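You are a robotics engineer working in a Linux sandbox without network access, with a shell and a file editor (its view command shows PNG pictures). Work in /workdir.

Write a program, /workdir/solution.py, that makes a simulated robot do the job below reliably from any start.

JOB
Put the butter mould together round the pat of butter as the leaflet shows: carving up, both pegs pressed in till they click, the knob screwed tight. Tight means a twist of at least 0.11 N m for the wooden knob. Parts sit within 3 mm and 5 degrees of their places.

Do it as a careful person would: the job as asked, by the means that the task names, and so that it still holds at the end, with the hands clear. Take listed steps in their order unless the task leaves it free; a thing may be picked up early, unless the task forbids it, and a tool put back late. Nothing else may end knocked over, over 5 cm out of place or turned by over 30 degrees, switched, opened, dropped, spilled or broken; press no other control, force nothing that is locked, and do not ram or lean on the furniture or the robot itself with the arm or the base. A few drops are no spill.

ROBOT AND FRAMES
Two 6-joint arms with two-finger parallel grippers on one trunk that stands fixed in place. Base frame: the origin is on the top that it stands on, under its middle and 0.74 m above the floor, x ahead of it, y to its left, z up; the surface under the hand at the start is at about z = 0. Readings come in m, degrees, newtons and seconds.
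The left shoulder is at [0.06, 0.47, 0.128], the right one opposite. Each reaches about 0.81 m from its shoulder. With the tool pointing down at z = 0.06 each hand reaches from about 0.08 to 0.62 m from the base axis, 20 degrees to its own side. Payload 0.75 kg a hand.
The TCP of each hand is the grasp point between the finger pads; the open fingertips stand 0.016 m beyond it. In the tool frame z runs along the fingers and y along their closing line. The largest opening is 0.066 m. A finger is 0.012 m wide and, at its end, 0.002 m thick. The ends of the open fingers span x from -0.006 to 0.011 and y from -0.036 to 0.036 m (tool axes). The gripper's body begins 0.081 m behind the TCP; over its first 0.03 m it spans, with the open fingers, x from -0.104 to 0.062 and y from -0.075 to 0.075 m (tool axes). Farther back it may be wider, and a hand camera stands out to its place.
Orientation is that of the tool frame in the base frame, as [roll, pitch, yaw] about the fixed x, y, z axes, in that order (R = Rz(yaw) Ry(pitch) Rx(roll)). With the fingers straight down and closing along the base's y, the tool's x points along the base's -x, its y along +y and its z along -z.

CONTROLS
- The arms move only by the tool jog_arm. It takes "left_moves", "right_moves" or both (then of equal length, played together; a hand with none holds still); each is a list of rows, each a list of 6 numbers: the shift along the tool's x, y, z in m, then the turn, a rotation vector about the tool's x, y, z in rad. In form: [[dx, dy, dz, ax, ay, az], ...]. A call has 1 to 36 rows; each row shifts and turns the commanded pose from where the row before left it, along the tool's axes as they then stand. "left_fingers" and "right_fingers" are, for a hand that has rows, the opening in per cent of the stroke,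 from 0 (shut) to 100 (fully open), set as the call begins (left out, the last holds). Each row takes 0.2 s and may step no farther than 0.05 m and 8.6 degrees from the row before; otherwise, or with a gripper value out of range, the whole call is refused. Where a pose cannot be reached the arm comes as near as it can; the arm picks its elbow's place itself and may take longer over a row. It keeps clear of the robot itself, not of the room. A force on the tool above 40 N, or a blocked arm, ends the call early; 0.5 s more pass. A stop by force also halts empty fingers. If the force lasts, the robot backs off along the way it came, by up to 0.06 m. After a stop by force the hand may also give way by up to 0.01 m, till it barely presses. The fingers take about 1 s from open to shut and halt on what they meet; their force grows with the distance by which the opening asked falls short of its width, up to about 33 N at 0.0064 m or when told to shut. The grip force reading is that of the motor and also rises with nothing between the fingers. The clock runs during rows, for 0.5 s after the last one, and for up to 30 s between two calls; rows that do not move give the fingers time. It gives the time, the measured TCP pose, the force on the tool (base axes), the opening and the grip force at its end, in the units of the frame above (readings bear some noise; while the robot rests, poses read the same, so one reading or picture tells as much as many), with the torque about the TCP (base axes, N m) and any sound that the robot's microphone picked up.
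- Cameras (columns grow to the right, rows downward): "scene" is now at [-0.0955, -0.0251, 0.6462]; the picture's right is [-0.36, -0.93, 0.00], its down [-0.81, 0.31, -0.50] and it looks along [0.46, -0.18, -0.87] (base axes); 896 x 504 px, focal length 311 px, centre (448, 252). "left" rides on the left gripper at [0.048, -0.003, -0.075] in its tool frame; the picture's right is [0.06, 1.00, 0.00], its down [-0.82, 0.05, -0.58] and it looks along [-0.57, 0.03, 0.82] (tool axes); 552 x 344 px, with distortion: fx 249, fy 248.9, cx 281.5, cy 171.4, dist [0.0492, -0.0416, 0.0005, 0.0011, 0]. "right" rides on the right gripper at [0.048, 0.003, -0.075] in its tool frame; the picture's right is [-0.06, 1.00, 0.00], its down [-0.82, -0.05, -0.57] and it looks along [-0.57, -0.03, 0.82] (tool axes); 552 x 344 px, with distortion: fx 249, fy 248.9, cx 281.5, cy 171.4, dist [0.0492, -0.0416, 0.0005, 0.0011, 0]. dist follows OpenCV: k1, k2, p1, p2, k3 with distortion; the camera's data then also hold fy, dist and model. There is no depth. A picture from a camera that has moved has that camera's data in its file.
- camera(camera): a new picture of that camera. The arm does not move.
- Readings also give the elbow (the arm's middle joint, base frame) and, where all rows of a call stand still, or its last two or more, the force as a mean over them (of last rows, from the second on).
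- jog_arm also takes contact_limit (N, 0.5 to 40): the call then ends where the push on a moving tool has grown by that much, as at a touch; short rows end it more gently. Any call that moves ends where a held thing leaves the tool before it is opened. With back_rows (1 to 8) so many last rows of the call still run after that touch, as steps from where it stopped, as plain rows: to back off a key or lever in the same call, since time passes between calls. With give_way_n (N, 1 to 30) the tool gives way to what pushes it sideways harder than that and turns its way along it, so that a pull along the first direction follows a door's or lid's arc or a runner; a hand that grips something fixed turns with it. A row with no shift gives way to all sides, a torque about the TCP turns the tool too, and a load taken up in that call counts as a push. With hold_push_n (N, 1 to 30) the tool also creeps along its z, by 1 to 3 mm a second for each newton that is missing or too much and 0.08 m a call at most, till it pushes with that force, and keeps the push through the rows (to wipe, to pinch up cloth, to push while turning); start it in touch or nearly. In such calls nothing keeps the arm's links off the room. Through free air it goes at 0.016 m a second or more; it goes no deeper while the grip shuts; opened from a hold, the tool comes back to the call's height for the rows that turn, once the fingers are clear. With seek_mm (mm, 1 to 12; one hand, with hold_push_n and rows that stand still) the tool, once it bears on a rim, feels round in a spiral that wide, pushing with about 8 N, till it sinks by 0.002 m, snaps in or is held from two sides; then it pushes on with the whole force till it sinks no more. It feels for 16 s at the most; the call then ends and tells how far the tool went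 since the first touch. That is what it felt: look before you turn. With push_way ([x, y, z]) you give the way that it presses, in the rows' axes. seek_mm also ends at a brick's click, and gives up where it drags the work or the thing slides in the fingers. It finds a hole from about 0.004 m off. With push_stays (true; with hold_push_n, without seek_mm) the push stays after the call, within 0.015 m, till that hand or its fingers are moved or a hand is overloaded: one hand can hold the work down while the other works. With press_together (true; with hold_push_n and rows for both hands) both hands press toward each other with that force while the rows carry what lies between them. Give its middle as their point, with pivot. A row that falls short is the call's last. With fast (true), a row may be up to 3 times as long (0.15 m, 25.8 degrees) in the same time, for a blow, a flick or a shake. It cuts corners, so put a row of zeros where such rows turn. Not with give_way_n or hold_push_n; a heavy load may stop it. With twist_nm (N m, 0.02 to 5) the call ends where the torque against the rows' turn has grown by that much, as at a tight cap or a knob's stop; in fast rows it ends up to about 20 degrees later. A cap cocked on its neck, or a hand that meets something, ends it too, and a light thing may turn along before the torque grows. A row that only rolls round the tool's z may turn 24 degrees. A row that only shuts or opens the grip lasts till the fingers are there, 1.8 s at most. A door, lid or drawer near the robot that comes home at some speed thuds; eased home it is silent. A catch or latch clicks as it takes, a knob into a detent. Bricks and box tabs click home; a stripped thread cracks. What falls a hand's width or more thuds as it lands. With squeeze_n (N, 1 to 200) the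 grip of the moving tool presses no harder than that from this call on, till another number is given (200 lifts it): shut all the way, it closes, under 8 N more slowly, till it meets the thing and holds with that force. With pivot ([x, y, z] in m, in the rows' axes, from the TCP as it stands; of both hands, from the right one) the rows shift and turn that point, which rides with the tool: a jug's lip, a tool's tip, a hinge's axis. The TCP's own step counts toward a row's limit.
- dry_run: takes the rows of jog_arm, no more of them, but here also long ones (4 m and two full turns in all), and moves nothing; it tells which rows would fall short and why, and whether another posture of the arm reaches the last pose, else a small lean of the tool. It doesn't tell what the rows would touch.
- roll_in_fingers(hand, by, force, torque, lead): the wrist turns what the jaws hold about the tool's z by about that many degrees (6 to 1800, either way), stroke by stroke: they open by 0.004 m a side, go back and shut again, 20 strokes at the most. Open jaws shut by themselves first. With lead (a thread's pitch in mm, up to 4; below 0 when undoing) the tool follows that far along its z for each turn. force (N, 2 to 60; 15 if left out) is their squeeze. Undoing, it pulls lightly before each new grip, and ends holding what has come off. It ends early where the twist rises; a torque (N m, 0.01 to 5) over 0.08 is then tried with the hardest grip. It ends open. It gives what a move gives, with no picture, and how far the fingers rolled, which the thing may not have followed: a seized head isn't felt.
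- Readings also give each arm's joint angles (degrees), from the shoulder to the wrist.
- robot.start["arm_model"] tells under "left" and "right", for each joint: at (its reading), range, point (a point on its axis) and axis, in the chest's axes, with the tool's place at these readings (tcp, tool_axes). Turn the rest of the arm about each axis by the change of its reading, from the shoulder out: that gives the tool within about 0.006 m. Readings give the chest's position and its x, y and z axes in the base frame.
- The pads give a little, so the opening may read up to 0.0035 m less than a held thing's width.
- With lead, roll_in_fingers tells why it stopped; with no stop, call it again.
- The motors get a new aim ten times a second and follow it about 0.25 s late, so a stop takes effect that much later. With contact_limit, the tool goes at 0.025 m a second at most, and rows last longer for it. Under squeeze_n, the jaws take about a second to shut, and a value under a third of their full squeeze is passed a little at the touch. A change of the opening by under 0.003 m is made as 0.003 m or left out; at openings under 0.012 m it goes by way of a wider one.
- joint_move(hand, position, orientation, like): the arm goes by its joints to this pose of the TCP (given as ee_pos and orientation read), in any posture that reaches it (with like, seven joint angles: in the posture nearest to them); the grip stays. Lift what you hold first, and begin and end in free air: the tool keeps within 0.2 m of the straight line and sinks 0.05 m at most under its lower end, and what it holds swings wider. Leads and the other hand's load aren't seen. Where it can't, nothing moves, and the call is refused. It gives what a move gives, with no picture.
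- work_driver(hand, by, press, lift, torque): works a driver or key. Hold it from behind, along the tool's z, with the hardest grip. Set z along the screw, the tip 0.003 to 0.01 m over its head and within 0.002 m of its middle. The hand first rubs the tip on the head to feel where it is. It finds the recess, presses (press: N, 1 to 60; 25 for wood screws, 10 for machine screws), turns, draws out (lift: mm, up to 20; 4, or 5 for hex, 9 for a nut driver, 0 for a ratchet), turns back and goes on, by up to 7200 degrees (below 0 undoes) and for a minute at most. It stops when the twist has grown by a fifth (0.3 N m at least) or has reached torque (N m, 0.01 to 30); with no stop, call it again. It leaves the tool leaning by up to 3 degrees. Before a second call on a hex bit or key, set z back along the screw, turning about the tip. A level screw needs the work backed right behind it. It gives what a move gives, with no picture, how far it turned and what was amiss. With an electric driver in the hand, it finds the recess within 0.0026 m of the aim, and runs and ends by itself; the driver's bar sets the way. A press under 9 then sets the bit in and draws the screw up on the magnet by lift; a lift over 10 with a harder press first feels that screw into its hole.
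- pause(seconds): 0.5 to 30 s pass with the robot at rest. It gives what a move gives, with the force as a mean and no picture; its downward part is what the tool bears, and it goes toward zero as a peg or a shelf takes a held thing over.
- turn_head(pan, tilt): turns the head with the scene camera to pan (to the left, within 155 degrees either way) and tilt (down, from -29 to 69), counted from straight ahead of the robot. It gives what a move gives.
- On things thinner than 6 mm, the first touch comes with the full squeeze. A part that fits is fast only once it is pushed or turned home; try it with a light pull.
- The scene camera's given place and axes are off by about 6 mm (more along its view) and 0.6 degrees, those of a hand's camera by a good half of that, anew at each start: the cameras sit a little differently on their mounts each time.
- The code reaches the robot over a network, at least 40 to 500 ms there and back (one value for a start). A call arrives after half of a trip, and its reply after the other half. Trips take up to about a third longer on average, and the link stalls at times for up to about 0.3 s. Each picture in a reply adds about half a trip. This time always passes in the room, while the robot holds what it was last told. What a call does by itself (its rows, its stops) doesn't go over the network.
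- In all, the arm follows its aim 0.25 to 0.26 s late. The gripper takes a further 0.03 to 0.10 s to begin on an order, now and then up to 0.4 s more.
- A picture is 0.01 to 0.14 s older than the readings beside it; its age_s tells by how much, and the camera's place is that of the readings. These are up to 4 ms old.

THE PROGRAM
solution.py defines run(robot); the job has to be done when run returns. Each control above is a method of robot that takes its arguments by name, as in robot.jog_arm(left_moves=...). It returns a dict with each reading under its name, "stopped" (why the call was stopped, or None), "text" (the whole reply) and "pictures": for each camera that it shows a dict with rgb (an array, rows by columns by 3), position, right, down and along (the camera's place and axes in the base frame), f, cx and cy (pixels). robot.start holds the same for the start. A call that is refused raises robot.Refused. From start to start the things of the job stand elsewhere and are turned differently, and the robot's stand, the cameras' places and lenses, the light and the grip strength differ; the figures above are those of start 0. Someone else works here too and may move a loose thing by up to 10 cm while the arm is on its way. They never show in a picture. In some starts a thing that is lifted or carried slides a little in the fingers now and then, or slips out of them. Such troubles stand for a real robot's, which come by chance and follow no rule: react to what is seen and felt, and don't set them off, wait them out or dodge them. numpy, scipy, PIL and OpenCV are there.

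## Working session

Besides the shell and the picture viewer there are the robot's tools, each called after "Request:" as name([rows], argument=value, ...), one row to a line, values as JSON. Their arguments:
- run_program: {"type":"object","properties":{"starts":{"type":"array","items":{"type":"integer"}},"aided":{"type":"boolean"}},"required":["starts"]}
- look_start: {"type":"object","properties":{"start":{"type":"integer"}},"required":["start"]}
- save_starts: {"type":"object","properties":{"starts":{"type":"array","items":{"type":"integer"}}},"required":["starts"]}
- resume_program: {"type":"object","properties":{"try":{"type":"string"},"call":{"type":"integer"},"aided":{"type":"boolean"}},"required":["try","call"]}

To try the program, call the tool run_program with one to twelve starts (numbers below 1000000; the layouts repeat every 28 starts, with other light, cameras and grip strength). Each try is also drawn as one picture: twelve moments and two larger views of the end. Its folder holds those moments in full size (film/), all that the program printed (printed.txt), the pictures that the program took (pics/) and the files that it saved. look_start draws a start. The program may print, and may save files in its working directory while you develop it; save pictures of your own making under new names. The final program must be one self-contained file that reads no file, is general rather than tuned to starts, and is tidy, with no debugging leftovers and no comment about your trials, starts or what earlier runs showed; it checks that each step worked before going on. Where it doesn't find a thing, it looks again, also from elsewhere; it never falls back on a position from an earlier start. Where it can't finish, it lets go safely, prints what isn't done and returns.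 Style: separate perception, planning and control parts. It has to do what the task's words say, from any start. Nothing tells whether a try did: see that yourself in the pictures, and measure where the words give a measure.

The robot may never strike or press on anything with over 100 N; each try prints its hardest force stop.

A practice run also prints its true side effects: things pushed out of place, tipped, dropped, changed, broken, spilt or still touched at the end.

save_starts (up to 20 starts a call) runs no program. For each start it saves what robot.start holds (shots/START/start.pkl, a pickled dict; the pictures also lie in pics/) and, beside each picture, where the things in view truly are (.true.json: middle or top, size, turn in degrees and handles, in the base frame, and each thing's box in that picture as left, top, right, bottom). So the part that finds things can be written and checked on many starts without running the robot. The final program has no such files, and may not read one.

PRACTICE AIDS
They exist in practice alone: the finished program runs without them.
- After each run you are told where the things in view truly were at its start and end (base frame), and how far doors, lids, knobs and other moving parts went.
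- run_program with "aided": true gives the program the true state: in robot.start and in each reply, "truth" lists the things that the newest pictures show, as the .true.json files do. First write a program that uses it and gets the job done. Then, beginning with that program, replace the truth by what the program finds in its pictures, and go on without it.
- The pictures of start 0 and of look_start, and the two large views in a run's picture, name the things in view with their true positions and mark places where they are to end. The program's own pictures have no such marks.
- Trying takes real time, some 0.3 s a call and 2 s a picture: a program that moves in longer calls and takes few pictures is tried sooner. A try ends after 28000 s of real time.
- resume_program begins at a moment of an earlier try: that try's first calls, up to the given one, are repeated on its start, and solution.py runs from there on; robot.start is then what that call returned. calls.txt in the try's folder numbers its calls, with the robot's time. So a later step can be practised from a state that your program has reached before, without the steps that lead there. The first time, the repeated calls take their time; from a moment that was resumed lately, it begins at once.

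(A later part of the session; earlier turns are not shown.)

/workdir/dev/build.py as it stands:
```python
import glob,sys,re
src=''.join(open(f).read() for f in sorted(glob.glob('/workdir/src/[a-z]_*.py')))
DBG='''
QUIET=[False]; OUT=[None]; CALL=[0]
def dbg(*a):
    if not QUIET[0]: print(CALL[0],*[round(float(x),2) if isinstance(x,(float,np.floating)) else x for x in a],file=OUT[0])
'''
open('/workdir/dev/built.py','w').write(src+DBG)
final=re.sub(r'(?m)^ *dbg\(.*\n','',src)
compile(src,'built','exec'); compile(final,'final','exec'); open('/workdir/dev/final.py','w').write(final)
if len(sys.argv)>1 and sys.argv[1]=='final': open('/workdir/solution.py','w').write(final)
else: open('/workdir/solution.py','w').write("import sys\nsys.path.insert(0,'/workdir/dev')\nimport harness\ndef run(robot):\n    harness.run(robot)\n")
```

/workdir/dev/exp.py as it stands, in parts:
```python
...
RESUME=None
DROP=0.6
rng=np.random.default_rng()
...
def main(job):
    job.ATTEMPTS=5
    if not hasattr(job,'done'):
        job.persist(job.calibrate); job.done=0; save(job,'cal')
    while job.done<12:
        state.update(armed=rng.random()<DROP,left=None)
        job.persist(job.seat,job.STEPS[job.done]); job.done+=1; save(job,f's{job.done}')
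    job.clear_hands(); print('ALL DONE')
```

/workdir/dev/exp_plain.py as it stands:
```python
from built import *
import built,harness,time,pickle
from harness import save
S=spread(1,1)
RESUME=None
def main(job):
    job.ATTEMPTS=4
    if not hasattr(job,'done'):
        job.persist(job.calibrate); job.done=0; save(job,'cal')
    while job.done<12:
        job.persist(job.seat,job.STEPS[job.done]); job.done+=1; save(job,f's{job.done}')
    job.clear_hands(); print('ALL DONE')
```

Request:
run_program(starts=[134,136])

```text
start 134: the program ran to its end; ended at 1524 s after 728 calls; force stops 0; side effects: none; picture: runs/053_start134/film.png
truly, at the start (base frame, m): butter mould base middle [0.312, -0.037, 0.022], turned 93.0 degrees; carved print block middle [0.201, 0.162, 0.012], turned -91.0 degrees; butter pat middle [0.364, 0.155, 0.034], turned -68.0 degrees; grooved side board middle [0.423, -0.295, 0.052], turned -90.0 degrees; grooved side board middle [0.487, -0.295, 0.052], turned -90.0 degrees; end board middle [0.295, -0.221, 0.043], turned -90.0 degrees; end board middle [0.295, -0.269, 0.043], turned -90.0 degrees; clamp yoke middle [0.202, -0.217, 0.017], turned 164.0 degrees; clamp yoke middle [0.214, -0.451, 0.008], turned -158.0 degrees; press plate middle [0.48, 0.14, 0.022], turned -90.0 degrees; locking peg middle [0.465, -0.032, 0.06], turned -90.0 degrees; locking peg middle [0.465, -0.088, 0.06], turned -90.0 degrees; wooden knob middle [0.306, 0.327, 0.028], turned 86.0 degrees; work board middle [0.38, -0.06, 0.024], turned -90.0 degrees; butter mould leaflet middle [0.645, 0.21, 0.133], turned -90.0 degrees
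truly, at the end (base frame, m): butter mould base middle [0.312, -0.037, 0.022], turned 93.0 degrees; grooved side board middle [0.276, -0.038, 0.058], turned -88.0 degrees; grooved side board middle [0.348, -0.035, 0.058], turned 92.0 degrees; end board middle [0.31, 0.018, 0.063], turned -87.0 degrees; end board middle [0.315, -0.091, 0.063], turned -87.0 degrees; clamp yoke middle [0.315, -0.11, 0.083], turned 92.0 degrees; clamp yoke middle [0.309, 0.036, 0.083], turned -88.0 degrees; press plate middle [0.312, -0.037, 0.09], turned 91.0 degrees; locking peg middle [0.309, 0.036, 0.068], turned -75.0 degrees; locking peg middle [0.316, -0.11, 0.068], turned -73.0 degrees; wooden knob middle [0.312, -0.037, 0.11], turned -81.0 degrees
Mishap: the block cannot be gripped as planned.
Mishap: the block cannot be gripped as planned.
The mould is together and its knob is tight.

start 136: the program ran to its end; ended at 1442 s after 738 calls; force stops 0; side effects: none; picture: runs/053_start136/film.png
truly, at the start (base frame, m): butter mould base middle [0.315, 0.09, 0.022], turned -90.0 degrees; carved print block middle [0.217, 0.341, 0.016], turned -107.0 degrees; butter pat middle [0.528, 0.037, 0.032], turned 80.0 degrees; grooved side board middle [0.423, -0.145, 0.052], turned -90.0 degrees; grooved side board middle [0.487, -0.145, 0.052], turned -90.0 degrees; end board middle [0.295, -0.071, 0.043], turned -90.0 degrees; end board middle [0.295, -0.119, 0.043], turned -90.0 degrees; clamp yoke middle [0.191, 0.006, 0.017], turned 172.0 degrees; clamp yoke middle [0.28, -0.351, 0.008], turned 94.0 degrees; press plate middle [0.48, 0.29, 0.022], turned -90.0 degrees; locking peg middle [0.465, 0.118, 0.06], turned -90.0 degrees; locking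 peg middle [0.465, 0.062, 0.06], turned -90.0 degrees; wooden knob middle [0.358, 0.481, 0.028], turned 157.0 degrees; work board middle [0.38, 0.09, 0.024], turned -90.0 degrees; butter mould leaflet middle [0.645, 0.36, 0.133], turned -90.0 degrees
truly, at the end (base frame, m): butter mould base middle [0.315, 0.091, 0.022], turned -90.0 degrees; grooved side board middle [0.279, 0.091, 0.058], turned -91.0 degrees; grooved side board middle [0.351, 0.091, 0.058], turned 89.0 degrees; end board middle [0.315, 0.146, 0.063], turned -90.0 degrees; end board middle [0.314, 0.037, 0.063], turned -90.0 degrees; clamp yoke middle [0.316, 0.164, 0.083], turned -91.0 degrees; clamp yoke middle [0.314, 0.018, 0.083], turned 89.0 degrees; press plate middle [0.315, 0.091, 0.09], turned -92.0 degrees; locking peg middle [0.315, 0.164, 0.068], turned -140.0 degrees; locking peg middle [0.314, 0.019, 0.068], turned -122.0 degrees; wooden knob middle [0.315, 0.091, 0.11], turned 29.0 degrees; butter mould leaflet middle [0.645, 0.36, 0.133], turned -90.0 degrees
Mishap: the butter cannot be gripped as planned.
The mould is together and its knob is tight.
```

```bash
cd /workdir; python - <<'EOF'
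s=open('dev/exp.py').read()
s=s.replace("DROP=0.6","DROP=dict(block=.15,butter=.1,side=.4,end=.4,yoke=.35,peg=.6,plate=.4,knob=.9)").replace("rng.random()<DROP,","rng.random()<DROP[job.STEPS[job.done]],").replace("    job.ATTEMPTS=5\n","")
open('dev/exp.py','w').write(s); open('dev/exp_drop.py','w').write(s)
s=open('dev/exp_plain.py').read().replace("    job.ATTEMPTS=4\n",""); open('dev/exp_plain.py','w').write(s)
EOF
python dev/build.py
```

```text
(no output)
```

Request:
run_program(starts=[112,113,114,115,116,117,118,119,120,121,122,123])

```text
start 112: the program ran to its end; ended at 1935 s after 905 calls; force stops 0; side effects: mould peg1 is still touched; picture: runs/054_start112/film.png
truly, at the start (base frame, m): butter mould base middle [0.315, -0.06, 0.022], turned -90.0 degrees; carved print block middle [0.235, 0.264, 0.018], turned 169.0 degrees; butter pat middle [0.385, 0.116, 0.034], turned 1.0 degrees; grooved side board middle [0.423, -0.295, 0.052], turned -90.0 degrees; grooved side board middle [0.487, -0.295, 0.052], turned -90.0 degrees; end board middle [0.295, -0.221, 0.043], turned -90.0 degrees; end board middle [0.295, -0.269, 0.043], turned -90.0 degrees; clamp yoke middle [0.19, -0.256, 0.023], turned 128.0 degrees; clamp yoke middle [0.272, -0.431, 0.029], turned 172.0 degrees; press plate middle [0.48, 0.14, 0.022], turned -90.0 degrees; locking peg middle [0.465, -0.032, 0.06], turned -90.0 degrees; locking peg middle [0.465, -0.088, 0.06], turned -90.0 degrees; wooden knob middle [0.401, 0.306, 0.028], turned -9.0 degrees; work board middle [0.38, -0.06, 0.024], turned -90.0 degrees; butter mould leaflet middle [0.645, 0.21, 0.133], turned -90.0 degrees
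truly, at the end (base frame, m): butter mould base middle [0.314, -0.063, 0.022], turned -90.0 degrees; butter pat middle [0.313, -0.063, 0.06], turned -90.0 degrees; grooved side board middle [0.278, -0.063, 0.058], turned -90.0 degrees; grooved side board middle [0.35, -0.062, 0.058], turned 90.0 degrees; end board middle [0.314, -0.009, 0.063], turned -90.0 degrees; end board middle [0.314, -0.117, 0.063], turned -90.0 degrees; clamp yoke middle [0.314, -0.136, 0.083], turned 90.0 degrees; clamp yoke middle [0.306, 0.01, 0.091], turned 90.0 degrees; press plate middle [0.48, 0.14, 0.022], turned -90.0 degrees; locking peg middle [0.314, -0.136, 0.068], turned -99.0 degrees; locking peg middle [0.314, 0.012, 0.16], turned 96.0 degrees; wooden knob middle [0.401, 0.306, 0.028], turned -9.0 degrees; work board middle [0.38, -0.06, 0.024], turned -90.0 degrees; butter mould leaflet middle [0.645, 0.21, 0.133], turned -90.0 degrees
Mishap: the left arm was stopped: stopped in row 13 (left hand): the held thing left the tool; the commanded pose is now the measured one.
Mishap: the block does not sit in its place.
Mishap: dropped on purpose.
Mishap: the right arm was stopped: stopped in row 7 (right hand): the held thing left the tool; the commanded pose is now the measured one.
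Mishap: dropped on purpose.
Mishap: dropped on purpose.
Mishap: dropped on purpose.
Mishap: something is in the way of the left arm.
Mishap: something is in the way of the left arm.
Mishap: something is in the way of the left arm.
Mishap: something is in the way of the left arm.
Mishap: something is in the way of the left arm.
Mishap: something is in the way of the left arm.
Mishap: something is in the way of the left arm.
EXC Trouble('too many mishaps') ['persist:2566']
[last call 905 real 2511]

start 113: the program ran to its end; ended at 2071 s after 1004 calls; force stops 0; side effects: none; picture: runs/054_start113/film.png
truly, at the start (base frame, m): butter mould base middle [0.265, -0.01, 0.022], turned -90.0 degrees; carved print block middle [0.188, 0.228, 0.018], turned -118.0 degrees; butter pat middle [0.33, 0.19, 0.034], turned -90.0 degrees; grooved side board middle [0.373, -0.245, 0.052], turned -90.0 degrees; grooved side board middle [0.437, -0.245, 0.052], turned -90.0 degrees; end board middle [0.245, -0.171, 0.043], turned -90.0 degrees; end board middle [0.245, -0.219, 0.043], turned -90.0 degrees; clamp yoke middle [0.149, -0.163, 0.017], turned 167.0 degrees; clamp yoke middle [0.176, -0.302, 0.029], turned -177.0 degrees; press plate middle [0.43, 0.19, 0.022], turned -90.0 degrees; locking peg middle [0.415, 0.018, 0.06], turned -90.0 degrees; locking peg middle [0.415, -0.038, 0.06], turned -90.0 degrees; wooden knob middle [0.432, 0.296, 0.028], turned -85.0 degrees; work board middle [0.33, -0.01, 0.024], turned -90.0 degrees; butter mould leaflet middle [0.595, 0.26, 0.133], turned -90.0 degrees
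truly, at the end (base frame, m): butter mould base middle [0.264, -0.009, 0.022], turned -90.0 degrees; grooved side board middle [0.228, -0.009, 0.058], turned -91.0 degrees; grooved side board middle [0.3, -0.01, 0.058], turned 89.0 degrees; end board middle [0.264, 0.045, 0.063], turned 89.0 degrees; end board middle [0.264, -0.064, 0.063], turned -91.0 degrees; clamp yoke middle [0.265, 0.064, 0.083], turned -90.0 degrees; clamp yoke middle [0.263, -0.082, 0.083], turned -90.0 degrees; press plate middle [0.264, -0.009, 0.09], turned -92.0 degrees; locking peg middle [0.264, 0.064, 0.068], turned -145.0 degrees; locking peg middle [0.264, -0.083, 0.068], turned -85.0 degrees; wooden knob middle [0.264, -0.009, 0.11], turned 164.0 degrees; butter mould leaflet middle [0.595, 0.26, 0.133], turned -90.0 degrees
Mishap: dropped on purpose.
Mishap: dropped on purpose.
Mishap: dropped on purpose.
Mishap: the yoke is nowhere to be seen.
Mishap: the yoke cannot be gripped as planned.
Mishap: dropped on purpose.
Mishap: dropped on purpose.
Mishap: dropped on purpose.
ALL DONE
[last call 1004 real 2507]

start 114: the program ran to its end; ended at 2499 s after 1029 calls; force stops 0; side effects: none; picture: runs/054_start114/film.png
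truly, at the start (base frame, m): butter mould base middle [0.255, 0.034, 0.022], turned -90.0 degrees; carved print block middle [0.212, 0.266, 0.018], turned 29.0 degrees; butter pat middle [0.383, -0.053, 0.032], turned -15.0 degrees; grooved side board middle [0.363, -0.201, 0.052], turned -90.0 degrees; grooved side board middle [0.427, -0.201, 0.052], turned -90.0 degrees; end board middle [0.235, -0.127, 0.043], turned -90.0 degrees; end board middle [0.235, -0.175, 0.043], turned -90.0 degrees; clamp yoke middle [0.138, -0.03, 0.023], turned -137.0 degrees; clamp yoke middle [0.123, -0.195, 0.023], turned 53.0 degrees; press plate middle [0.336, 0.238, 0.024], turned 53.0 degrees; locking peg middle [0.405, 0.062, 0.06], turned -90.0 degrees; locking peg middle [0.405, 0.006, 0.06], turned -90.0 degrees; wooden knob middle [0.405, 0.362, 0.028], turned -38.0 degrees; work board middle [0.32, 0.034, 0.024], turned -90.0 degrees; butter mould leaflet middle [0.601, 0.306, 0.133], turned -90.0 degrees
truly, at the end (base frame, m): butter mould base middle [0.256, 0.031, 0.022], turned -90.0 degrees; grooved side board middle [0.22, 0.031, 0.058], turned -90.0 degrees; grooved side board middle [0.292, 0.031, 0.058], turned 90.0 degrees; end board middle [0.256, 0.085, 0.063], turned 90.0 degrees; end board middle [0.256, -0.023, 0.063], turned -90.0 degrees; clamp yoke middle [0.257, 0.104, 0.083], turned -90.0 degrees; clamp yoke middle [0.256, -0.041, 0.083], turned -90.0 degrees; press plate middle [0.256, 0.03, 0.09], turned 90.0 degrees; locking peg middle [0.256, 0.105, 0.068], turned -94.0 degrees; locking peg middle [0.256, -0.041, 0.068], turned -101.0 degrees; wooden knob middle [0.399, 0.42, 0.028], turned 30.0 degrees; butter mould leaflet middle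 [0.601, 0.306, 0.133], turned -90.0 degrees
Mishap: dropped on purpose.
Mishap: dropped on purpose.
Mishap: the end cannot be gripped as planned.
Mishap: the end cannot be gripped as planned.
Mishap: the fingers did not close on the end as they should.
Mishap: dropped on purpose.
Mishap: dropped on purpose.
Mishap: dropped on purpose.
Mishap: the hands cannot bring the knob to its place.
Mishap: the hands cannot bring the knob to its place.
Mishap: the hands cannot bring the knob to its place.
Mishap: the hands cannot bring the knob to its place.
Mishap: the hands cannot bring the knob to its place.
Mishap: the hands cannot bring the knob to its place.
Mishap: the hands cannot bring the knob to its place.
EXC Trouble('too many mishaps') ['persist:2566']
[last call 1029 real 3041]

start 115: the program ran to its end; ended at 1062 s after 407 calls; force stops 0; side effects: none; picture: runs/054_start115/film.png
truly, at the start (base frame, m): butter mould base middle [0.31, 0.021, 0.022], turned -90.0 degrees; carved print block middle [0.179, 0.133, 0.013], turned 8.0 degrees; butter pat middle [0.376, 0.221, 0.034], turned -90.0 degrees; grooved side board middle [0.417, -0.214, 0.052], turned -90.0 degrees; grooved side board middle [0.481, -0.214, 0.052], turned -90.0 degrees; end board middle [0.289, -0.14, 0.043], turned -90.0 degrees; end board middle [0.289, -0.188, 0.043], turned -90.0 degrees; clamp yoke middle [0.236, -0.385, 0.017], turned -121.0 degrees; clamp yoke middle [0.195, -0.191, 0.017], turned 164.0 degrees; press plate middle [0.48, 0.107, 0.022], turned -4.0 degrees; locking peg middle [0.46, 0.049, 0.06], turned -90.0 degrees; locking peg middle [0.46, -0.007, 0.06], turned -90.0 degrees; wooden knob middle [0.44, 0.308, 0.028], turned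 132.0 degrees; work board middle [0.375, 0.021, 0.024], turned -90.0 degrees; butter mould leaflet middle [0.654, 0.274, 0.133], turned -90.0 degrees
truly, at the end (base frame, m): butter mould base middle [0.308, 0.023, 0.022], turned -90.0 degrees; carved print block middle [0.308, 0.022, 0.034], turned -90.0 degrees; butter pat middle [0.307, 0.022, 0.06], turned -90.0 degrees; grooved side board middle [0.272, 0.023, 0.058], turned -90.0 degrees; grooved side board middle [0.495, -0.21, 0.058], turned -93.0 degrees; end board middle [0.289, -0.14, 0.043], turned -90.0 degrees; end board middle [0.289, -0.188, 0.043], turned -90.0 degrees; clamp yoke middle [0.236, -0.385, 0.017], turned -121.0 degrees; clamp yoke middle [0.195, -0.191, 0.017], turned 164.0 degrees; press plate middle [0.48, 0.107, 0.022], turned -4.0 degrees; locking peg middle [0.46, 0.049, 0.06], turned -90.0 degrees; locking peg middle [0.46, -0.007, 0.06], turned -90.0 degrees; wooden knob middle [0.44, 0.308, 0.028], turned 132.0 degrees; butter mould leaflet middle [0.654, 0.274, 0.133], turned -90.0 degrees
Mishap: dropped on purpose.
Mishap: dropped on purpose.
Mishap: the hands cannot bring the side to its place.
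Mishap: the hands cannot bring the side to its place.
Mishap: the hands cannot bring the side to its place.
Mishap: the hands cannot bring the side to its place.
Mishap: the hands cannot bring the side to its place.
Mishap: the hands cannot bring the side to its place.
Mishap: the hands cannot bring the side to its place.
EXC Trouble('too many mishaps') ['persist:2566']
[last call 407 real 2113]

start 116: the program ran to its end; ended at 637 s after 221 calls; force stops 0; side effects: none; picture: runs/054_start116/film.png
truly, at the start (base frame, m): butter mould base middle [0.315, -0.06, 0.022], turned -90.0 degrees; carved print block middle [0.233, 0.151, 0.018], turned -23.0 degrees; butter pat middle [0.401, 0.119, 0.034], turned 77.0 degrees; grooved side board middle [0.423, -0.295, 0.052], turned -90.0 degrees; grooved side board middle [0.487, -0.295, 0.052], turned -90.0 degrees; end board middle [0.295, -0.221, 0.043], turned -90.0 degrees; end board middle [0.295, -0.269, 0.043], turned -90.0 degrees; clamp yoke middle [0.243, -0.416, 0.029], turned -175.0 degrees; clamp yoke middle [0.189, -0.23, 0.017], turned -12.0 degrees; press plate middle [0.48, 0.14, 0.022], turned -90.0 degrees; locking peg middle [0.465, -0.032, 0.06], turned -90.0 degrees; locking peg middle [0.465, -0.088, 0.06], turned -90.0 degrees; wooden knob middle [0.402, 0.325, 0.028], turned 92.0 degrees; work board middle [0.38, -0.06, 0.024], turned -90.0 degrees; butter mould leaflet middle [0.645, 0.21, 0.133], turned -90.0 degrees
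truly, at the end (base frame, m): butter mould base middle [0.314, -0.059, 0.022], turned -90.0 degrees; carved print block middle [0.314, -0.058, 0.034], turned -90.0 degrees; butter pat middle [0.313, -0.059, 0.06], turned 90.0 degrees; grooved side board middle [0.423, -0.295, 0.052], turned -90.0 degrees; grooved side board middle [0.487, -0.295, 0.052], turned -90.0 degrees; end board middle [0.295, -0.221, 0.043], turned -90.0 degrees; end board middle [0.295, -0.269, 0.043], turned -90.0 degrees; clamp yoke middle [0.243, -0.416, 0.029], turned -175.0 degrees; clamp yoke middle [0.189, -0.23, 0.017], turned -12.0 degrees; press plate middle [0.48, 0.14, 0.022], turned -90.0 degrees; locking peg middle [0.465, -0.032, 0.06], turned -90.0 degrees; locking peg middle [0.465, -0.088, 0.06], turned -90.0 degrees; wooden knob middle [0.402, 0.325, 0.028], turned 92.0 degrees; work board middle [0.38, -0.06, 0.024], turned -90.0 degrees; butter mould leaflet middle [0.645, 0.21, 0.133], turned -90.0 degrees
Mishap: the butter is not where it was.
Mishap: the butter does not sit in its place.
Mishap: the left arm has no free path.
Mishap: the left arm has no free path.
Mishap: the left arm has no free path.
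Mishap: the left arm has no free path.
Mishap: the left arm has no free path.
Mishap: the left arm has no free path.
Mishap: the left arm has no free path.
Mishap: the left arm has no free path.
Mishap: the left arm has no free path.
EXC Trouble('too many mishaps') ['persist:2566']
[last call 221 real 1629]

start 117: the program ran to its end; ended at 2157 s after 1063 calls; force stops 0; side effects: none; picture: runs/054_start117/film.png
truly, at the start (base frame, m): butter mould base middle [0.315, -0.01, 0.022], turned -90.0 degrees; carved print block middle [0.217, 0.21, 0.017], turned -18.0 degrees; butter pat middle [0.397, 0.163, 0.034], turned 74.0 degrees; grooved side board middle [0.423, -0.245, 0.052], turned -90.0 degrees; grooved side board middle [0.487, -0.245, 0.052], turned -90.0 degrees; end board middle [0.295, -0.171, 0.043], turned -90.0 degrees; end board middle [0.295, -0.219, 0.043], turned -90.0 degrees; clamp yoke middle [0.3, -0.29, 0.029], turned -90.0 degrees; clamp yoke middle [0.185, -0.152, 0.017], turned 15.0 degrees; press plate middle [0.48, 0.19, 0.022], turned -90.0 degrees; locking peg middle [0.465, 0.018, 0.06], turned -90.0 degrees; locking peg middle [0.465, -0.038, 0.06], turned -90.0 degrees; wooden knob middle [0.428, 0.356, 0.028], turned 117.0 degrees; work board middle [0.38, -0.01, 0.024], turned -90.0 degrees; butter mould leaflet middle [0.645, 0.259, 0.133], turned -90.0 degrees
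truly, at the end (base frame, m): butter mould base middle [0.312, -0.007, 0.022], turned -90.0 degrees; grooved side board middle [0.275, -0.007, 0.058], turned -91.0 degrees; grooved side board middle [0.348, -0.008, 0.058], turned 89.0 degrees; end board middle [0.313, 0.047, 0.063], turned -90.0 degrees; end board middle [0.311, -0.062, 0.063], turned -90.0 degrees; clamp yoke middle [0.311, -0.081, 0.083], turned -91.0 degrees; clamp yoke middle [0.312, 0.066, 0.083], turned 90.0 degrees; press plate middle [0.311, -0.008, 0.09], turned -92.0 degrees; locking peg middle [0.312, 0.066, 0.068], turned -101.0 degrees; locking peg middle [0.311, -0.081, 0.068], turned -83.0 degrees; wooden knob middle [0.311, -0.008, 0.11], turned -5.0 degrees; butter mould leaflet middle [0.645, 0.259, 0.133], turned -90.0 degrees
Mishap: dropped on purpose.
Mishap: dropped on purpose.
Mishap: the butter is not where it was.
Mishap: dropped on purpose.
Mishap: dropped on purpose.
Mishap: dropped on purpose.
Mishap: dropped on purpose.
Mishap: dropped on purpose.
ALL DONE
[last call 1063 real 2414]

start 118: the program ran to its end; ended at 1648 s after 861 calls; force stops 0; side effects: none; picture: runs/054_start118/film.png
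truly, at the start (base frame, m): butter mould base middle [0.265, -0.01, 0.022], turned -90.0 degrees; carved print block middle [0.188, 0.206, 0.018], turned 42.0 degrees; butter pat middle [0.342, 0.169, 0.034], turned -108.0 degrees; grooved side board middle [0.373, -0.245, 0.052], turned -90.0 degrees; grooved side board middle [0.437, -0.245, 0.052], turned -90.0 degrees; end board middle [0.245, -0.171, 0.043], turned -90.0 degrees; end board middle [0.245, -0.219, 0.043], turned -90.0 degrees; clamp yoke middle [0.156, -0.316, 0.017], turned -12.0 degrees; clamp yoke middle [0.25, -0.345, 0.029], turned -90.0 degrees; press plate middle [0.43, 0.19, 0.022], turned -90.0 degrees; locking peg middle [0.415, 0.018, 0.06], turned -90.0 degrees; locking peg middle [0.415, -0.038, 0.06], turned -90.0 degrees; wooden knob middle [0.298, 0.264, 0.028], turned 38.0 degrees; work board middle [0.33, -0.01, 0.024], turned -90.0 degrees; butter mould leaflet middle [0.595, 0.26, 0.133], turned -90.0 degrees
truly, at the end (base frame, m): butter mould base middle [0.265, -0.01, 0.022], turned -90.0 degrees; grooved side board middle [0.229, -0.01, 0.058], turned -91.0 degrees; grooved side board middle [0.301, -0.011, 0.058], turned 89.0 degrees; end board middle [0.265, 0.044, 0.063], turned -91.0 degrees; end board middle [0.264, -0.065, 0.063], turned -91.0 degrees; clamp yoke middle [0.264, -0.084, 0.083], turned -91.0 degrees; clamp yoke middle [0.266, 0.063, 0.083], turned 89.0 degrees; press plate middle [0.265, -0.011, 0.09], turned -92.0 degrees; locking peg middle [0.266, 0.063, 0.068], turned -82.0 degrees; locking peg middle [0.265, -0.084, 0.068], turned -52.0 degrees; wooden knob middle [0.265, -0.011, 0.11], turned -68.0 degrees; butter mould leaflet middle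 [0.595, 0.26, 0.133], turned -90.0 degrees
Mishap: dropped on purpose.
Mishap: dropped on purpose.
Mishap: dropped on purpose.
Mishap: dropped on purpose.
ALL DONE
[last call 861 real 1992]

start 119: the program ran to its end; ended at 2116 s after 994 calls; force stops 0; side effects: none; picture: runs/054_start119/film.png
truly, at the start (base frame, m): butter mould base middle [0.315, 0.04, 0.022], turned -90.0 degrees; carved print block middle [0.241, 0.383, 0.018], turned 127.0 degrees; butter pat middle [0.38, 0.24, 0.034], turned -90.0 degrees; grooved side board middle [0.423, -0.195, 0.052], turned -90.0 degrees; grooved side board middle [0.487, -0.195, 0.052], turned -90.0 degrees; end board middle [0.295, -0.121, 0.043], turned -90.0 degrees; end board middle [0.295, -0.169, 0.043], turned -90.0 degrees; clamp yoke middle [0.194, -0.23, 0.017], turned 15.0 degrees; clamp yoke middle [0.217, -0.325, 0.023], turned 107.0 degrees; press plate middle [0.479, 0.147, 0.022], turned -135.0 degrees; locking peg middle [0.465, 0.068, 0.06], turned -90.0 degrees; locking peg middle [0.465, 0.012, 0.06], turned -90.0 degrees; wooden knob middle [0.331, 0.44, 0.028], turned -79.0 degrees; work board middle [0.38, 0.04, 0.024], turned -90.0 degrees; butter mould leaflet middle [0.645, 0.31, 0.133], turned -90.0 degrees
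truly, at the end (base frame, m): butter mould base middle [0.314, 0.041, 0.022], turned -90.0 degrees; grooved side board middle [0.278, 0.041, 0.058], turned -91.0 degrees; grooved side board middle [0.35, 0.04, 0.058], turned 89.0 degrees; end board middle [0.315, 0.095, 0.063], turned 89.0 degrees; end board middle [0.314, -0.014, 0.063], turned -91.0 degrees; clamp yoke middle [0.313, -0.032, 0.083], turned -91.0 degrees; clamp yoke middle [0.315, 0.114, 0.083], turned 89.0 degrees; press plate middle [0.314, 0.041, 0.09], turned 88.0 degrees; locking peg middle [0.314, 0.114, 0.068], turned -103.0 degrees; locking peg middle [0.314, -0.032, 0.068], turned -112.0 degrees; wooden knob middle [0.314, 0.041, 0.11], turned -89.0 degrees; butter mould leaflet middle [0.645, 0.31, 0.133], turned -90.0 degrees
Mishap: dropped on purpose.
Mishap: dropped on purpose.
Mishap: the yoke cannot be passed on.
Mishap: dropped on purpose.
Mishap: dropped on purpose.
Mishap: dropped on purpose.
Mishap: dropped on purpose.
ALL DONE
[last call 994 real 2403]

start 120: the program ran to its end; ended at 2520 s after 1121 calls; force stops 0; side effects: none; picture: runs/054_start120/film.png
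truly, at the start (base frame, m): butter mould base middle [0.315, -0.06, 0.022], turned -90.0 degrees; carved print block middle [0.249, 0.189, 0.018], turned -148.0 degrees; butter pat middle [0.38, 0.14, 0.034], turned -90.0 degrees; grooved side board middle [0.423, -0.295, 0.052], turned -90.0 degrees; grooved side board middle [0.487, -0.295, 0.052], turned -90.0 degrees; end board middle [0.295, -0.221, 0.043], turned -90.0 degrees; end board middle [0.295, -0.269, 0.043], turned -90.0 degrees; clamp yoke middle [0.209, -0.334, 0.023], turned 81.0 degrees; clamp yoke middle [0.228, -0.415, 0.023], turned 101.0 degrees; press plate middle [0.48, 0.14, 0.022], turned -90.0 degrees; locking peg middle [0.465, -0.032, 0.06], turned -90.0 degrees; locking peg middle [0.465, -0.088, 0.06], turned -90.0 degrees; wooden knob middle [0.307, 0.349, 0.028], turned 174.0 degrees; work board middle [0.38, -0.06, 0.024], turned -90.0 degrees; butter mould leaflet middle [0.645, 0.21, 0.133], turned -90.0 degrees
truly, at the end (base frame, m): butter mould base middle [0.312, -0.055, 0.022], turned -90.0 degrees; grooved side board middle [0.275, -0.055, 0.058], turned -90.0 degrees; grooved side board middle [0.348, -0.055, 0.058], turned 90.0 degrees; end board middle [0.311, -0.001, 0.063], turned -90.0 degrees; end board middle [0.311, -0.109, 0.063], turned -90.0 degrees; clamp yoke middle [0.311, 0.018, 0.083], turned -90.0 degrees; clamp yoke middle [0.311, -0.128, 0.083], turned 90.0 degrees; press plate middle [0.311, -0.056, 0.09], turned 89.0 degrees; locking peg middle [0.311, 0.018, 0.068], turned -80.0 degrees; locking peg middle [0.312, -0.127, 0.068], turned 139.0 degrees; wooden knob middle [0.311, -0.056, 0.11], turned 38.0 degrees
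Mishap: dropped on purpose.
Mishap: dropped on purpose.
Mishap: dropped on purpose.
Mishap: dropped on purpose.
Mishap: the end cannot be gripped as planned.
Mishap: dropped on purpose.
Mishap: dropped on purpose.
Mishap: the peg cannot be passed on.
Mishap: dropped on purpose.
Mishap: dropped on purpose.
ALL DONE
[last call 1121 real 2668]

start 121: the program ran to its end; ended at 1935 s after 940 calls; force stops 0; side effects: none; picture: runs/054_start121/film.png
truly, at the start (base frame, m): butter mould base middle [0.313, -0.079, 0.022], turned -11.0 degrees; carved print block middle [0.195, 0.176, 0.014], turned -55.0 degrees; butter pat middle [0.372, 0.075, 0.034], turned -78.0 degrees; grooved side board middle [0.423, -0.295, 0.052], turned -90.0 degrees; grooved side board middle [0.487, -0.295, 0.052], turned -90.0 degrees; end board middle [0.295, -0.221, 0.043], turned -90.0 degrees; end board middle [0.295, -0.269, 0.043], turned -90.0 degrees; clamp yoke middle [0.297, -0.386, 0.029], turned 70.0 degrees; clamp yoke middle [0.186, -0.27, 0.017], turned -159.0 degrees; press plate middle [0.479, 0.074, 0.022], turned -28.0 degrees; locking peg middle [0.465, -0.032, 0.06], turned -90.0 degrees; locking peg middle [0.465, -0.088, 0.06], turned -90.0 degrees; wooden knob middle [0.357, 0.355, 0.028], turned 21.0 degrees; work board middle [0.38, -0.06, 0.024], turned -90.0 degrees; butter mould leaflet middle [0.65, 0.201, 0.133], turned -91.0 degrees
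truly, at the end (base frame, m): butter mould base middle [0.312, -0.076, 0.022], turned -11.0 degrees; grooved side board middle [0.305, -0.112, 0.058], turned -12.0 degrees; grooved side board middle [0.319, -0.041, 0.058], turned 168.0 degrees; end board middle [0.365, -0.088, 0.063], turned -12.0 degrees; end board middle [0.259, -0.066, 0.063], turned -12.0 degrees; clamp yoke middle [0.24, -0.062, 0.083], turned 168.0 degrees; clamp yoke middle [0.383, -0.091, 0.083], turned 168.0 degrees; press plate middle [0.311, -0.077, 0.09], turned 167.0 degrees; locking peg middle [0.383, -0.091, 0.068], turned -80.0 degrees; locking peg middle [0.24, -0.062, 0.068], turned -79.0 degrees; wooden knob middle [0.311, -0.077, 0.11], turned -100.0 degrees
Mishap: dropped on purpose.
Mishap: dropped on purpose.
Mishap: dropped on purpose.
Mishap: dropped on purpose.
ALL DONE
[last call 940 real 2379]

start 122: the program ran to its end; ended at 2297 s after 1035 calls; force stops 0; side effects: none; picture: runs/054_start122/film.png
truly, at the start (base frame, m): butter mould base middle [0.313, -0.041, 0.022], turned -19.0 degrees; carved print block middle [0.288, 0.377, 0.018], turned -53.0 degrees; butter pat middle [0.375, 0.184, 0.034], turned -91.0 degrees; grooved side board middle [0.414, -0.251, 0.052], turned -91.0 degrees; grooved side board middle [0.478, -0.252, 0.052], turned -91.0 degrees; end board middle [0.287, -0.176, 0.043], turned -91.0 degrees; end board middle [0.286, -0.224, 0.043], turned -91.0 degrees; clamp yoke middle [0.267, -0.42, 0.023], turned 54.0 degrees; clamp yoke middle [0.219, -0.202, 0.029], turned -2.0 degrees; press plate middle [0.475, 0.183, 0.022], turned -91.0 degrees; locking peg middle [0.459, 0.012, 0.06], turned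 -91.0 degrees; locking peg middle [0.458, -0.044, 0.06], turned -91.0 degrees; wooden knob middle [0.358, 0.283, 0.028], turned 72.0 degrees; work board middle [0.373, -0.016, 0.024], turned -91.0 degrees; butter mould leaflet middle [0.645, 0.26, 0.133], turned -90.0 degrees
truly, at the end (base frame, m): butter mould base middle [0.313, -0.041, 0.022], turned -19.0 degrees; grooved side board middle [0.301, -0.075, 0.058], turned -19.0 degrees; grooved side board middle [0.325, -0.007, 0.058], turned 161.0 degrees; end board middle [0.364, -0.059, 0.063], turned -19.0 degrees; end board middle [0.261, -0.024, 0.063], turned -19.0 degrees; clamp yoke middle [0.381, -0.065, 0.083], turned -19.0 degrees; clamp yoke middle [0.244, -0.017, 0.083], turned -19.0 degrees; press plate middle [0.313, -0.041, 0.09], turned 159.0 degrees; locking peg middle [0.381, -0.065, 0.068], turned -85.0 degrees; locking peg middle [0.243, -0.018, 0.068], turned -88.0 degrees; wooden knob middle [0.313, -0.041, 0.11], turned -89.0 degrees; butter mould leaflet middle [0.645, 0.26, 0.133], turned -90.0 degrees
Mishap: dropped on purpose.
Mishap: dropped on purpose.
Mishap: dropped on purpose.
Mishap: dropped on purpose.
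Mishap: dropped on purpose.
Mishap: dropped on purpose.
ALL DONE
[last call 1035 real 2491]

start 123: the program ran to its end; ended at 2153 s after 940 calls; force stops 0; side effects: none; picture: runs/054_start123/film.png
truly, at the start (base frame, m): butter mould base middle [0.255, -0.072, 0.022], turned -89.0 degrees; carved print block middle [0.15, 0.222, 0.015], turned 74.0 degrees; butter pat middle [0.318, 0.128, 0.034], turned -89.0 degrees; grooved side board middle [0.366, -0.306, 0.052], turned -89.0 degrees; grooved side board middle [0.43, -0.306, 0.052], turned -89.0 degrees; end board middle [0.237, -0.234, 0.043], turned -89.0 degrees; end board middle [0.238, -0.282, 0.043], turned -89.0 degrees; clamp yoke middle [0.211, -0.391, 0.029], turned 71.0 degrees; clamp yoke middle [0.134, -0.302, 0.008], turned -159.0 degrees; press plate middle [0.419, 0.107, 0.022], turned 117.0 degrees; locking peg middle [0.405, -0.043, 0.06], turned -89.0 degrees; locking peg middle [0.406, -0.099, 0.06], turned -89.0 degrees; wooden knob middle [0.335, 0.28, 0.028], turned 160.0 degrees; work board middle [0.32, -0.072, 0.024], turned -89.0 degrees; butter mould leaflet middle [0.595, 0.21, 0.133], turned -90.0 degrees
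truly, at the end (base frame, m): butter mould base middle [0.252, -0.059, 0.022], turned -88.0 degrees; grooved side board middle [0.216, -0.059, 0.058], turned -89.0 degrees; grooved side board middle [0.288, -0.058, 0.058], turned 91.0 degrees; end board middle [0.251, -0.004, 0.063], turned -89.0 degrees; end board middle [0.253, -0.113, 0.063], turned -89.0 degrees; clamp yoke middle [0.253, -0.131, 0.083], turned 91.0 degrees; clamp yoke middle [0.251, 0.014, 0.083], turned 91.0 degrees; press plate middle [0.252, -0.059, 0.09], turned -90.0 degrees; locking peg middle [0.25, 0.014, 0.068], turned -76.0 degrees; locking peg middle [0.254, -0.131, 0.068], turned -118.0 degrees; wooden knob middle [0.252, -0.059, 0.11], turned -139.0 degrees; butter mould leaflet middle [0.595, 0.21, 0.133], turned -90.0 degrees
Mishap: the fingers did not close on the butter as they should.
Mishap: dropped on purpose.
Mishap: dropped on purpose.
Mishap: dropped on purpose.
Mishap: dropped on purpose.
ALL DONE
[last call 940 real 2368]
```

```bash
cd /workdir; du -sh runs/054_start116; awk '$1>=85' runs/054_start116/dbg.txt | grep -vE "anchored|fuse|confirm|align|polished" | cut -c1-150 | head -90
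```

```text
44M	runs/054_start116
85 settle [ 0.12 -0.88  0.57 -0.4  -0.09 -0.08]
88 fits 0.84/201 0.97/126 0.92/313 0.85/184
88 base [-0.71  1.44  0.26  0.04 -0.07  0.11]
88 grip [-0.05  0.03 -0.04 -0.12  0.14 -0.02]
88 stands [ 0.95  1.09  3.14 -3.2   2.03 -0.06]
88 sunk 4.23 of 3.85
91 fits 0.87/200 0.97/126 0.95/315 0.92/142
91 base [-0.28  0.56  0.02  0.03  0.09 -0.05]
91 grip [-0.04 -0.01  0.03  0.08 -0.06  0.01]
91 stands [-0.01  0.35 -0.11  0.06  0.13 -0.13]
91 sunk 3.97 of 4.0
96 fits 0.79/365 0.98/141 0.95/355 0.92/205
96 base [ 0.18  0.27 -0.14  0.01  0.11  0.  ]
96 SEATED block [ 0.03  0.29 -0.02  0.08 -0.   -0.11] [0.08 0.38 0.06]
96 [ck s1 call 96 t=171 real 222 robot 76 cpu 36]
102 ROUTE butter 1.02 left -0.94 False
105 spot butter 0.95 192 [-0.76 -2.03  0.22  0.47  0.22 -0.05]
108 spot butter 0.09 134 [-4.74  2.01  0.59 -0.13  0.65  2.18]
108 MISHAP the butter is not where it was
115 find butter 1.48 [325.89 109.31  52.14   0.19  -0.55  77.33]
115 ROUTE butter 1.28 right -0.94 False
118 spot butter 0.89 190 [-3.9  -0.91  0.22  0.26 -2.18 -0.13]
121 spot butter 0.95 138 [-0.7  -0.06  0.05 -0.67 -0.12  0.19]
122 settle [-0.72  0.08  0.79  0.22  0.11  0.08]
123 spot butter 0.92 139 [-0.23  0.26 -0.85 -0.22  0.23  0.03]
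124 settle [-0.1   0.91 -4.18 -0.04  0.13 -0.07]
125 settle [-0.19  0.53 -1.2   0.13 -0.01 -0.11]
126 settle [ 0.96  0.42  1.32  0.08 -0.28 -0.14]
127 shut 51.9 miss [-0.63  0.9  -1.28  0.26  0.13  0.15]
129 held 0.73 108 [ 0.57  0.6   1.11  0.1  -1.08  0.35]
131 watch 37 1.36
135 fits 0.99/16 0.70/109 0.81/372 0.83/166
135 base [ 0.24  3.28 -0.24  0.55 -0.82 -0.31]
135 grip [-0.14 -0.13  0.11 -0.04  0.1  -0.05]
135 stands [-3.5  -1.99 15.75  0.73  0.82  0.57]
138 fits 0.95/31 0.66/109 0.80/370 0.82/167
138 base [-0.21 -0.79 -0.25 -0.42  0.07  0.25]
138 grip [-0.02  0.07  0.03 -0.1   0.21 -0.18]
138 stands [ 0.3  -0.37  6.2   0.19  0.13  0.07]
139 settle [-0.99 -0.15  0.61 -0.1   0.1   0.04]
140 settle [ 0.29  1.23  1.04  0.31 -0.27  0.1 ]
141 settle [ 0.31 -0.23 -0.1  -0.1  -0.01 -0.4 ]
147 fits 0.99/96 0.83/128 0.81/323 0.95/192
147 base [ 0.72 -2.78  0.57 -0.31  0.55  0.07]
147 SEATED butter [2.51 0.15 0.05 0.34 0.02 0.23] [2.62 0.34 0.23]
151 fits 0.96/171 0.93/188 0.82/324 0.96/192
151 base [-0.45 -1.01 -0.59 -0.16 -0.01  0.12]
151 SEATED butter [2.52 0.32 0.12 0.05 0.03 0.15] [2.59 0.44 0.17]
151 MISHAP the butter does not sit in its place
160 ROUTE butter 0.29 right -1.00 False
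163 spot butter 0.9 150 [ 0.19  0.57  0.02  0.16 -0.2   0.07]
166 spot butter 0.96 119 [-0.32  0.08 -0.34 -0.18  0.3   0.  ]
167 settle [-0.07 -1.06 -0.55  0.06 -0.1   0.13]
168 settle [-0.15 -0.37  1.75  0.06 -0.    0.12]
169 spot butter 0.87 120 [-0.05  1.27 -0.35 -0.85  0.27  0.15]
170 settle [-0.39  0.06  0.63 -0.07  0.24 -0.17]
171 shut 51.7 miss [-0.04 -0.39 -0.63 -0.25 -0.07  0.16]
173 held 0.7 115 [-2.84 -0.48  1.85  0.48 -1.24  0.09]
175 watch 26 1.39
175 MISHAP the left arm has no free path
178 ROUTE butter 0.07 right -1.00 False
180 watch 26 1.39
185 fits 0.99/41 0.66/116 0.86/350 0.81/90
185 base [-0.66  3.18 -2.58  0.   -0.69 -0.08]
185 grip [ 1.19 -0.07 -0.68 -0.31 -0.32 -0.01]
185 stands [-4.91 -1.67 17.8   1.08 -0.03  0.17]
188 fits 0.99/39 0.76/112 0.83/311 0.81/151
188 base [ 0.05  0.47  0.37 -0.24  0.24  0.04]
188 grip [-0.78  0.08  0.31  0.47  0.08  0.01]
188 stands [-0.13  0.21  5.1  -0.53  0.24 -0.09]
189 settle [ 0.81 -0.12  2.26  0.34 -0.19 -0.  ]
190 settle [-0.75 -0.02  2.5   0.14 -0.11 -0.11]
191 settle [ 0.91  0.69  2.12  0.54 -0.3   0.  ]
192 settle [-0.07 -0.03  1.99  0.14 -0.1  -0.11]
198 fits 0.92/189 0.94/119 0.86/314 0.80/182
198 base [ 0.69 -2.97  2.23  0.2   0.39 -0.05]
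198 SEATED butter [-0.98  0.91  0.34  0.07 -0.25 -0.03] [0.99 0.93 0.58]
198 [ck s2 call 198 t=397 real 659 robot 167 cpu 113]
198 MISHAP the left arm has no free path
202 MISHAP the left arm has no free path
206 MISHAP the left arm has no free path
209 MISHAP the left arm has no free path
212 MISHAP the left arm has no free path
215 MISHAP the left arm has no free path
218 MISHAP the left arm has no free path
221 MISHAP the left arm has no free path
Traceback (most recent call last):
  File "/workdir/dev/harness.py", line 62, in run
    try: exp.main(job)
         ~~~~~~~~^^^^^
```

View /workdir/runs/054_start116/film.png

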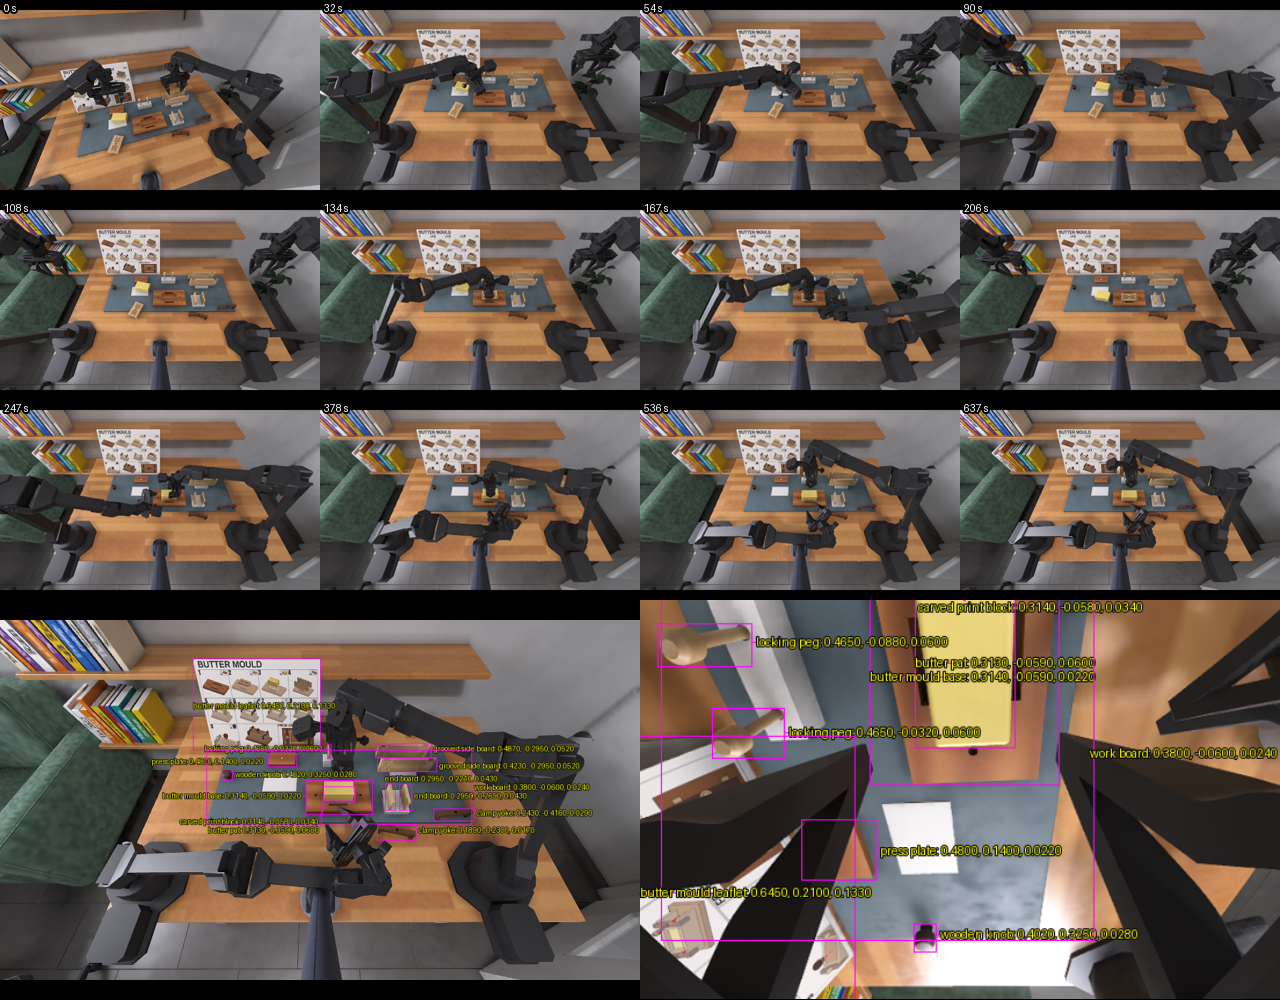

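```bash
cd /workdir; wc -l src/*.py; ls runs | tail -30; df -h /workdir | tail -1
```

```text
   187 src/a_geometry.py
   248 src/b_models.py
   578 src/c_perception.py
   148 src/d_world.py
   188 src/e_observer.py
   561 src/f_planning.py
   175 src/g_arm.py
   504 src/h_job.py
  2589 total
051_start59
051_start61
051_start67
051_start68
052_start100
052_start101
052_start102
052_start103
052_start104
052_start105
052_start106
052_start107
052_start108
052_start109
052_start110
052_start111
053_start134
053_start136
054_start112
054_start113
054_start114
054_start115
054_start116
054_start117
054_start118
054_start119
054_start120
054_start121
054_start122
054_start123
/dev/vda        252G   12G   70G  15% /
```

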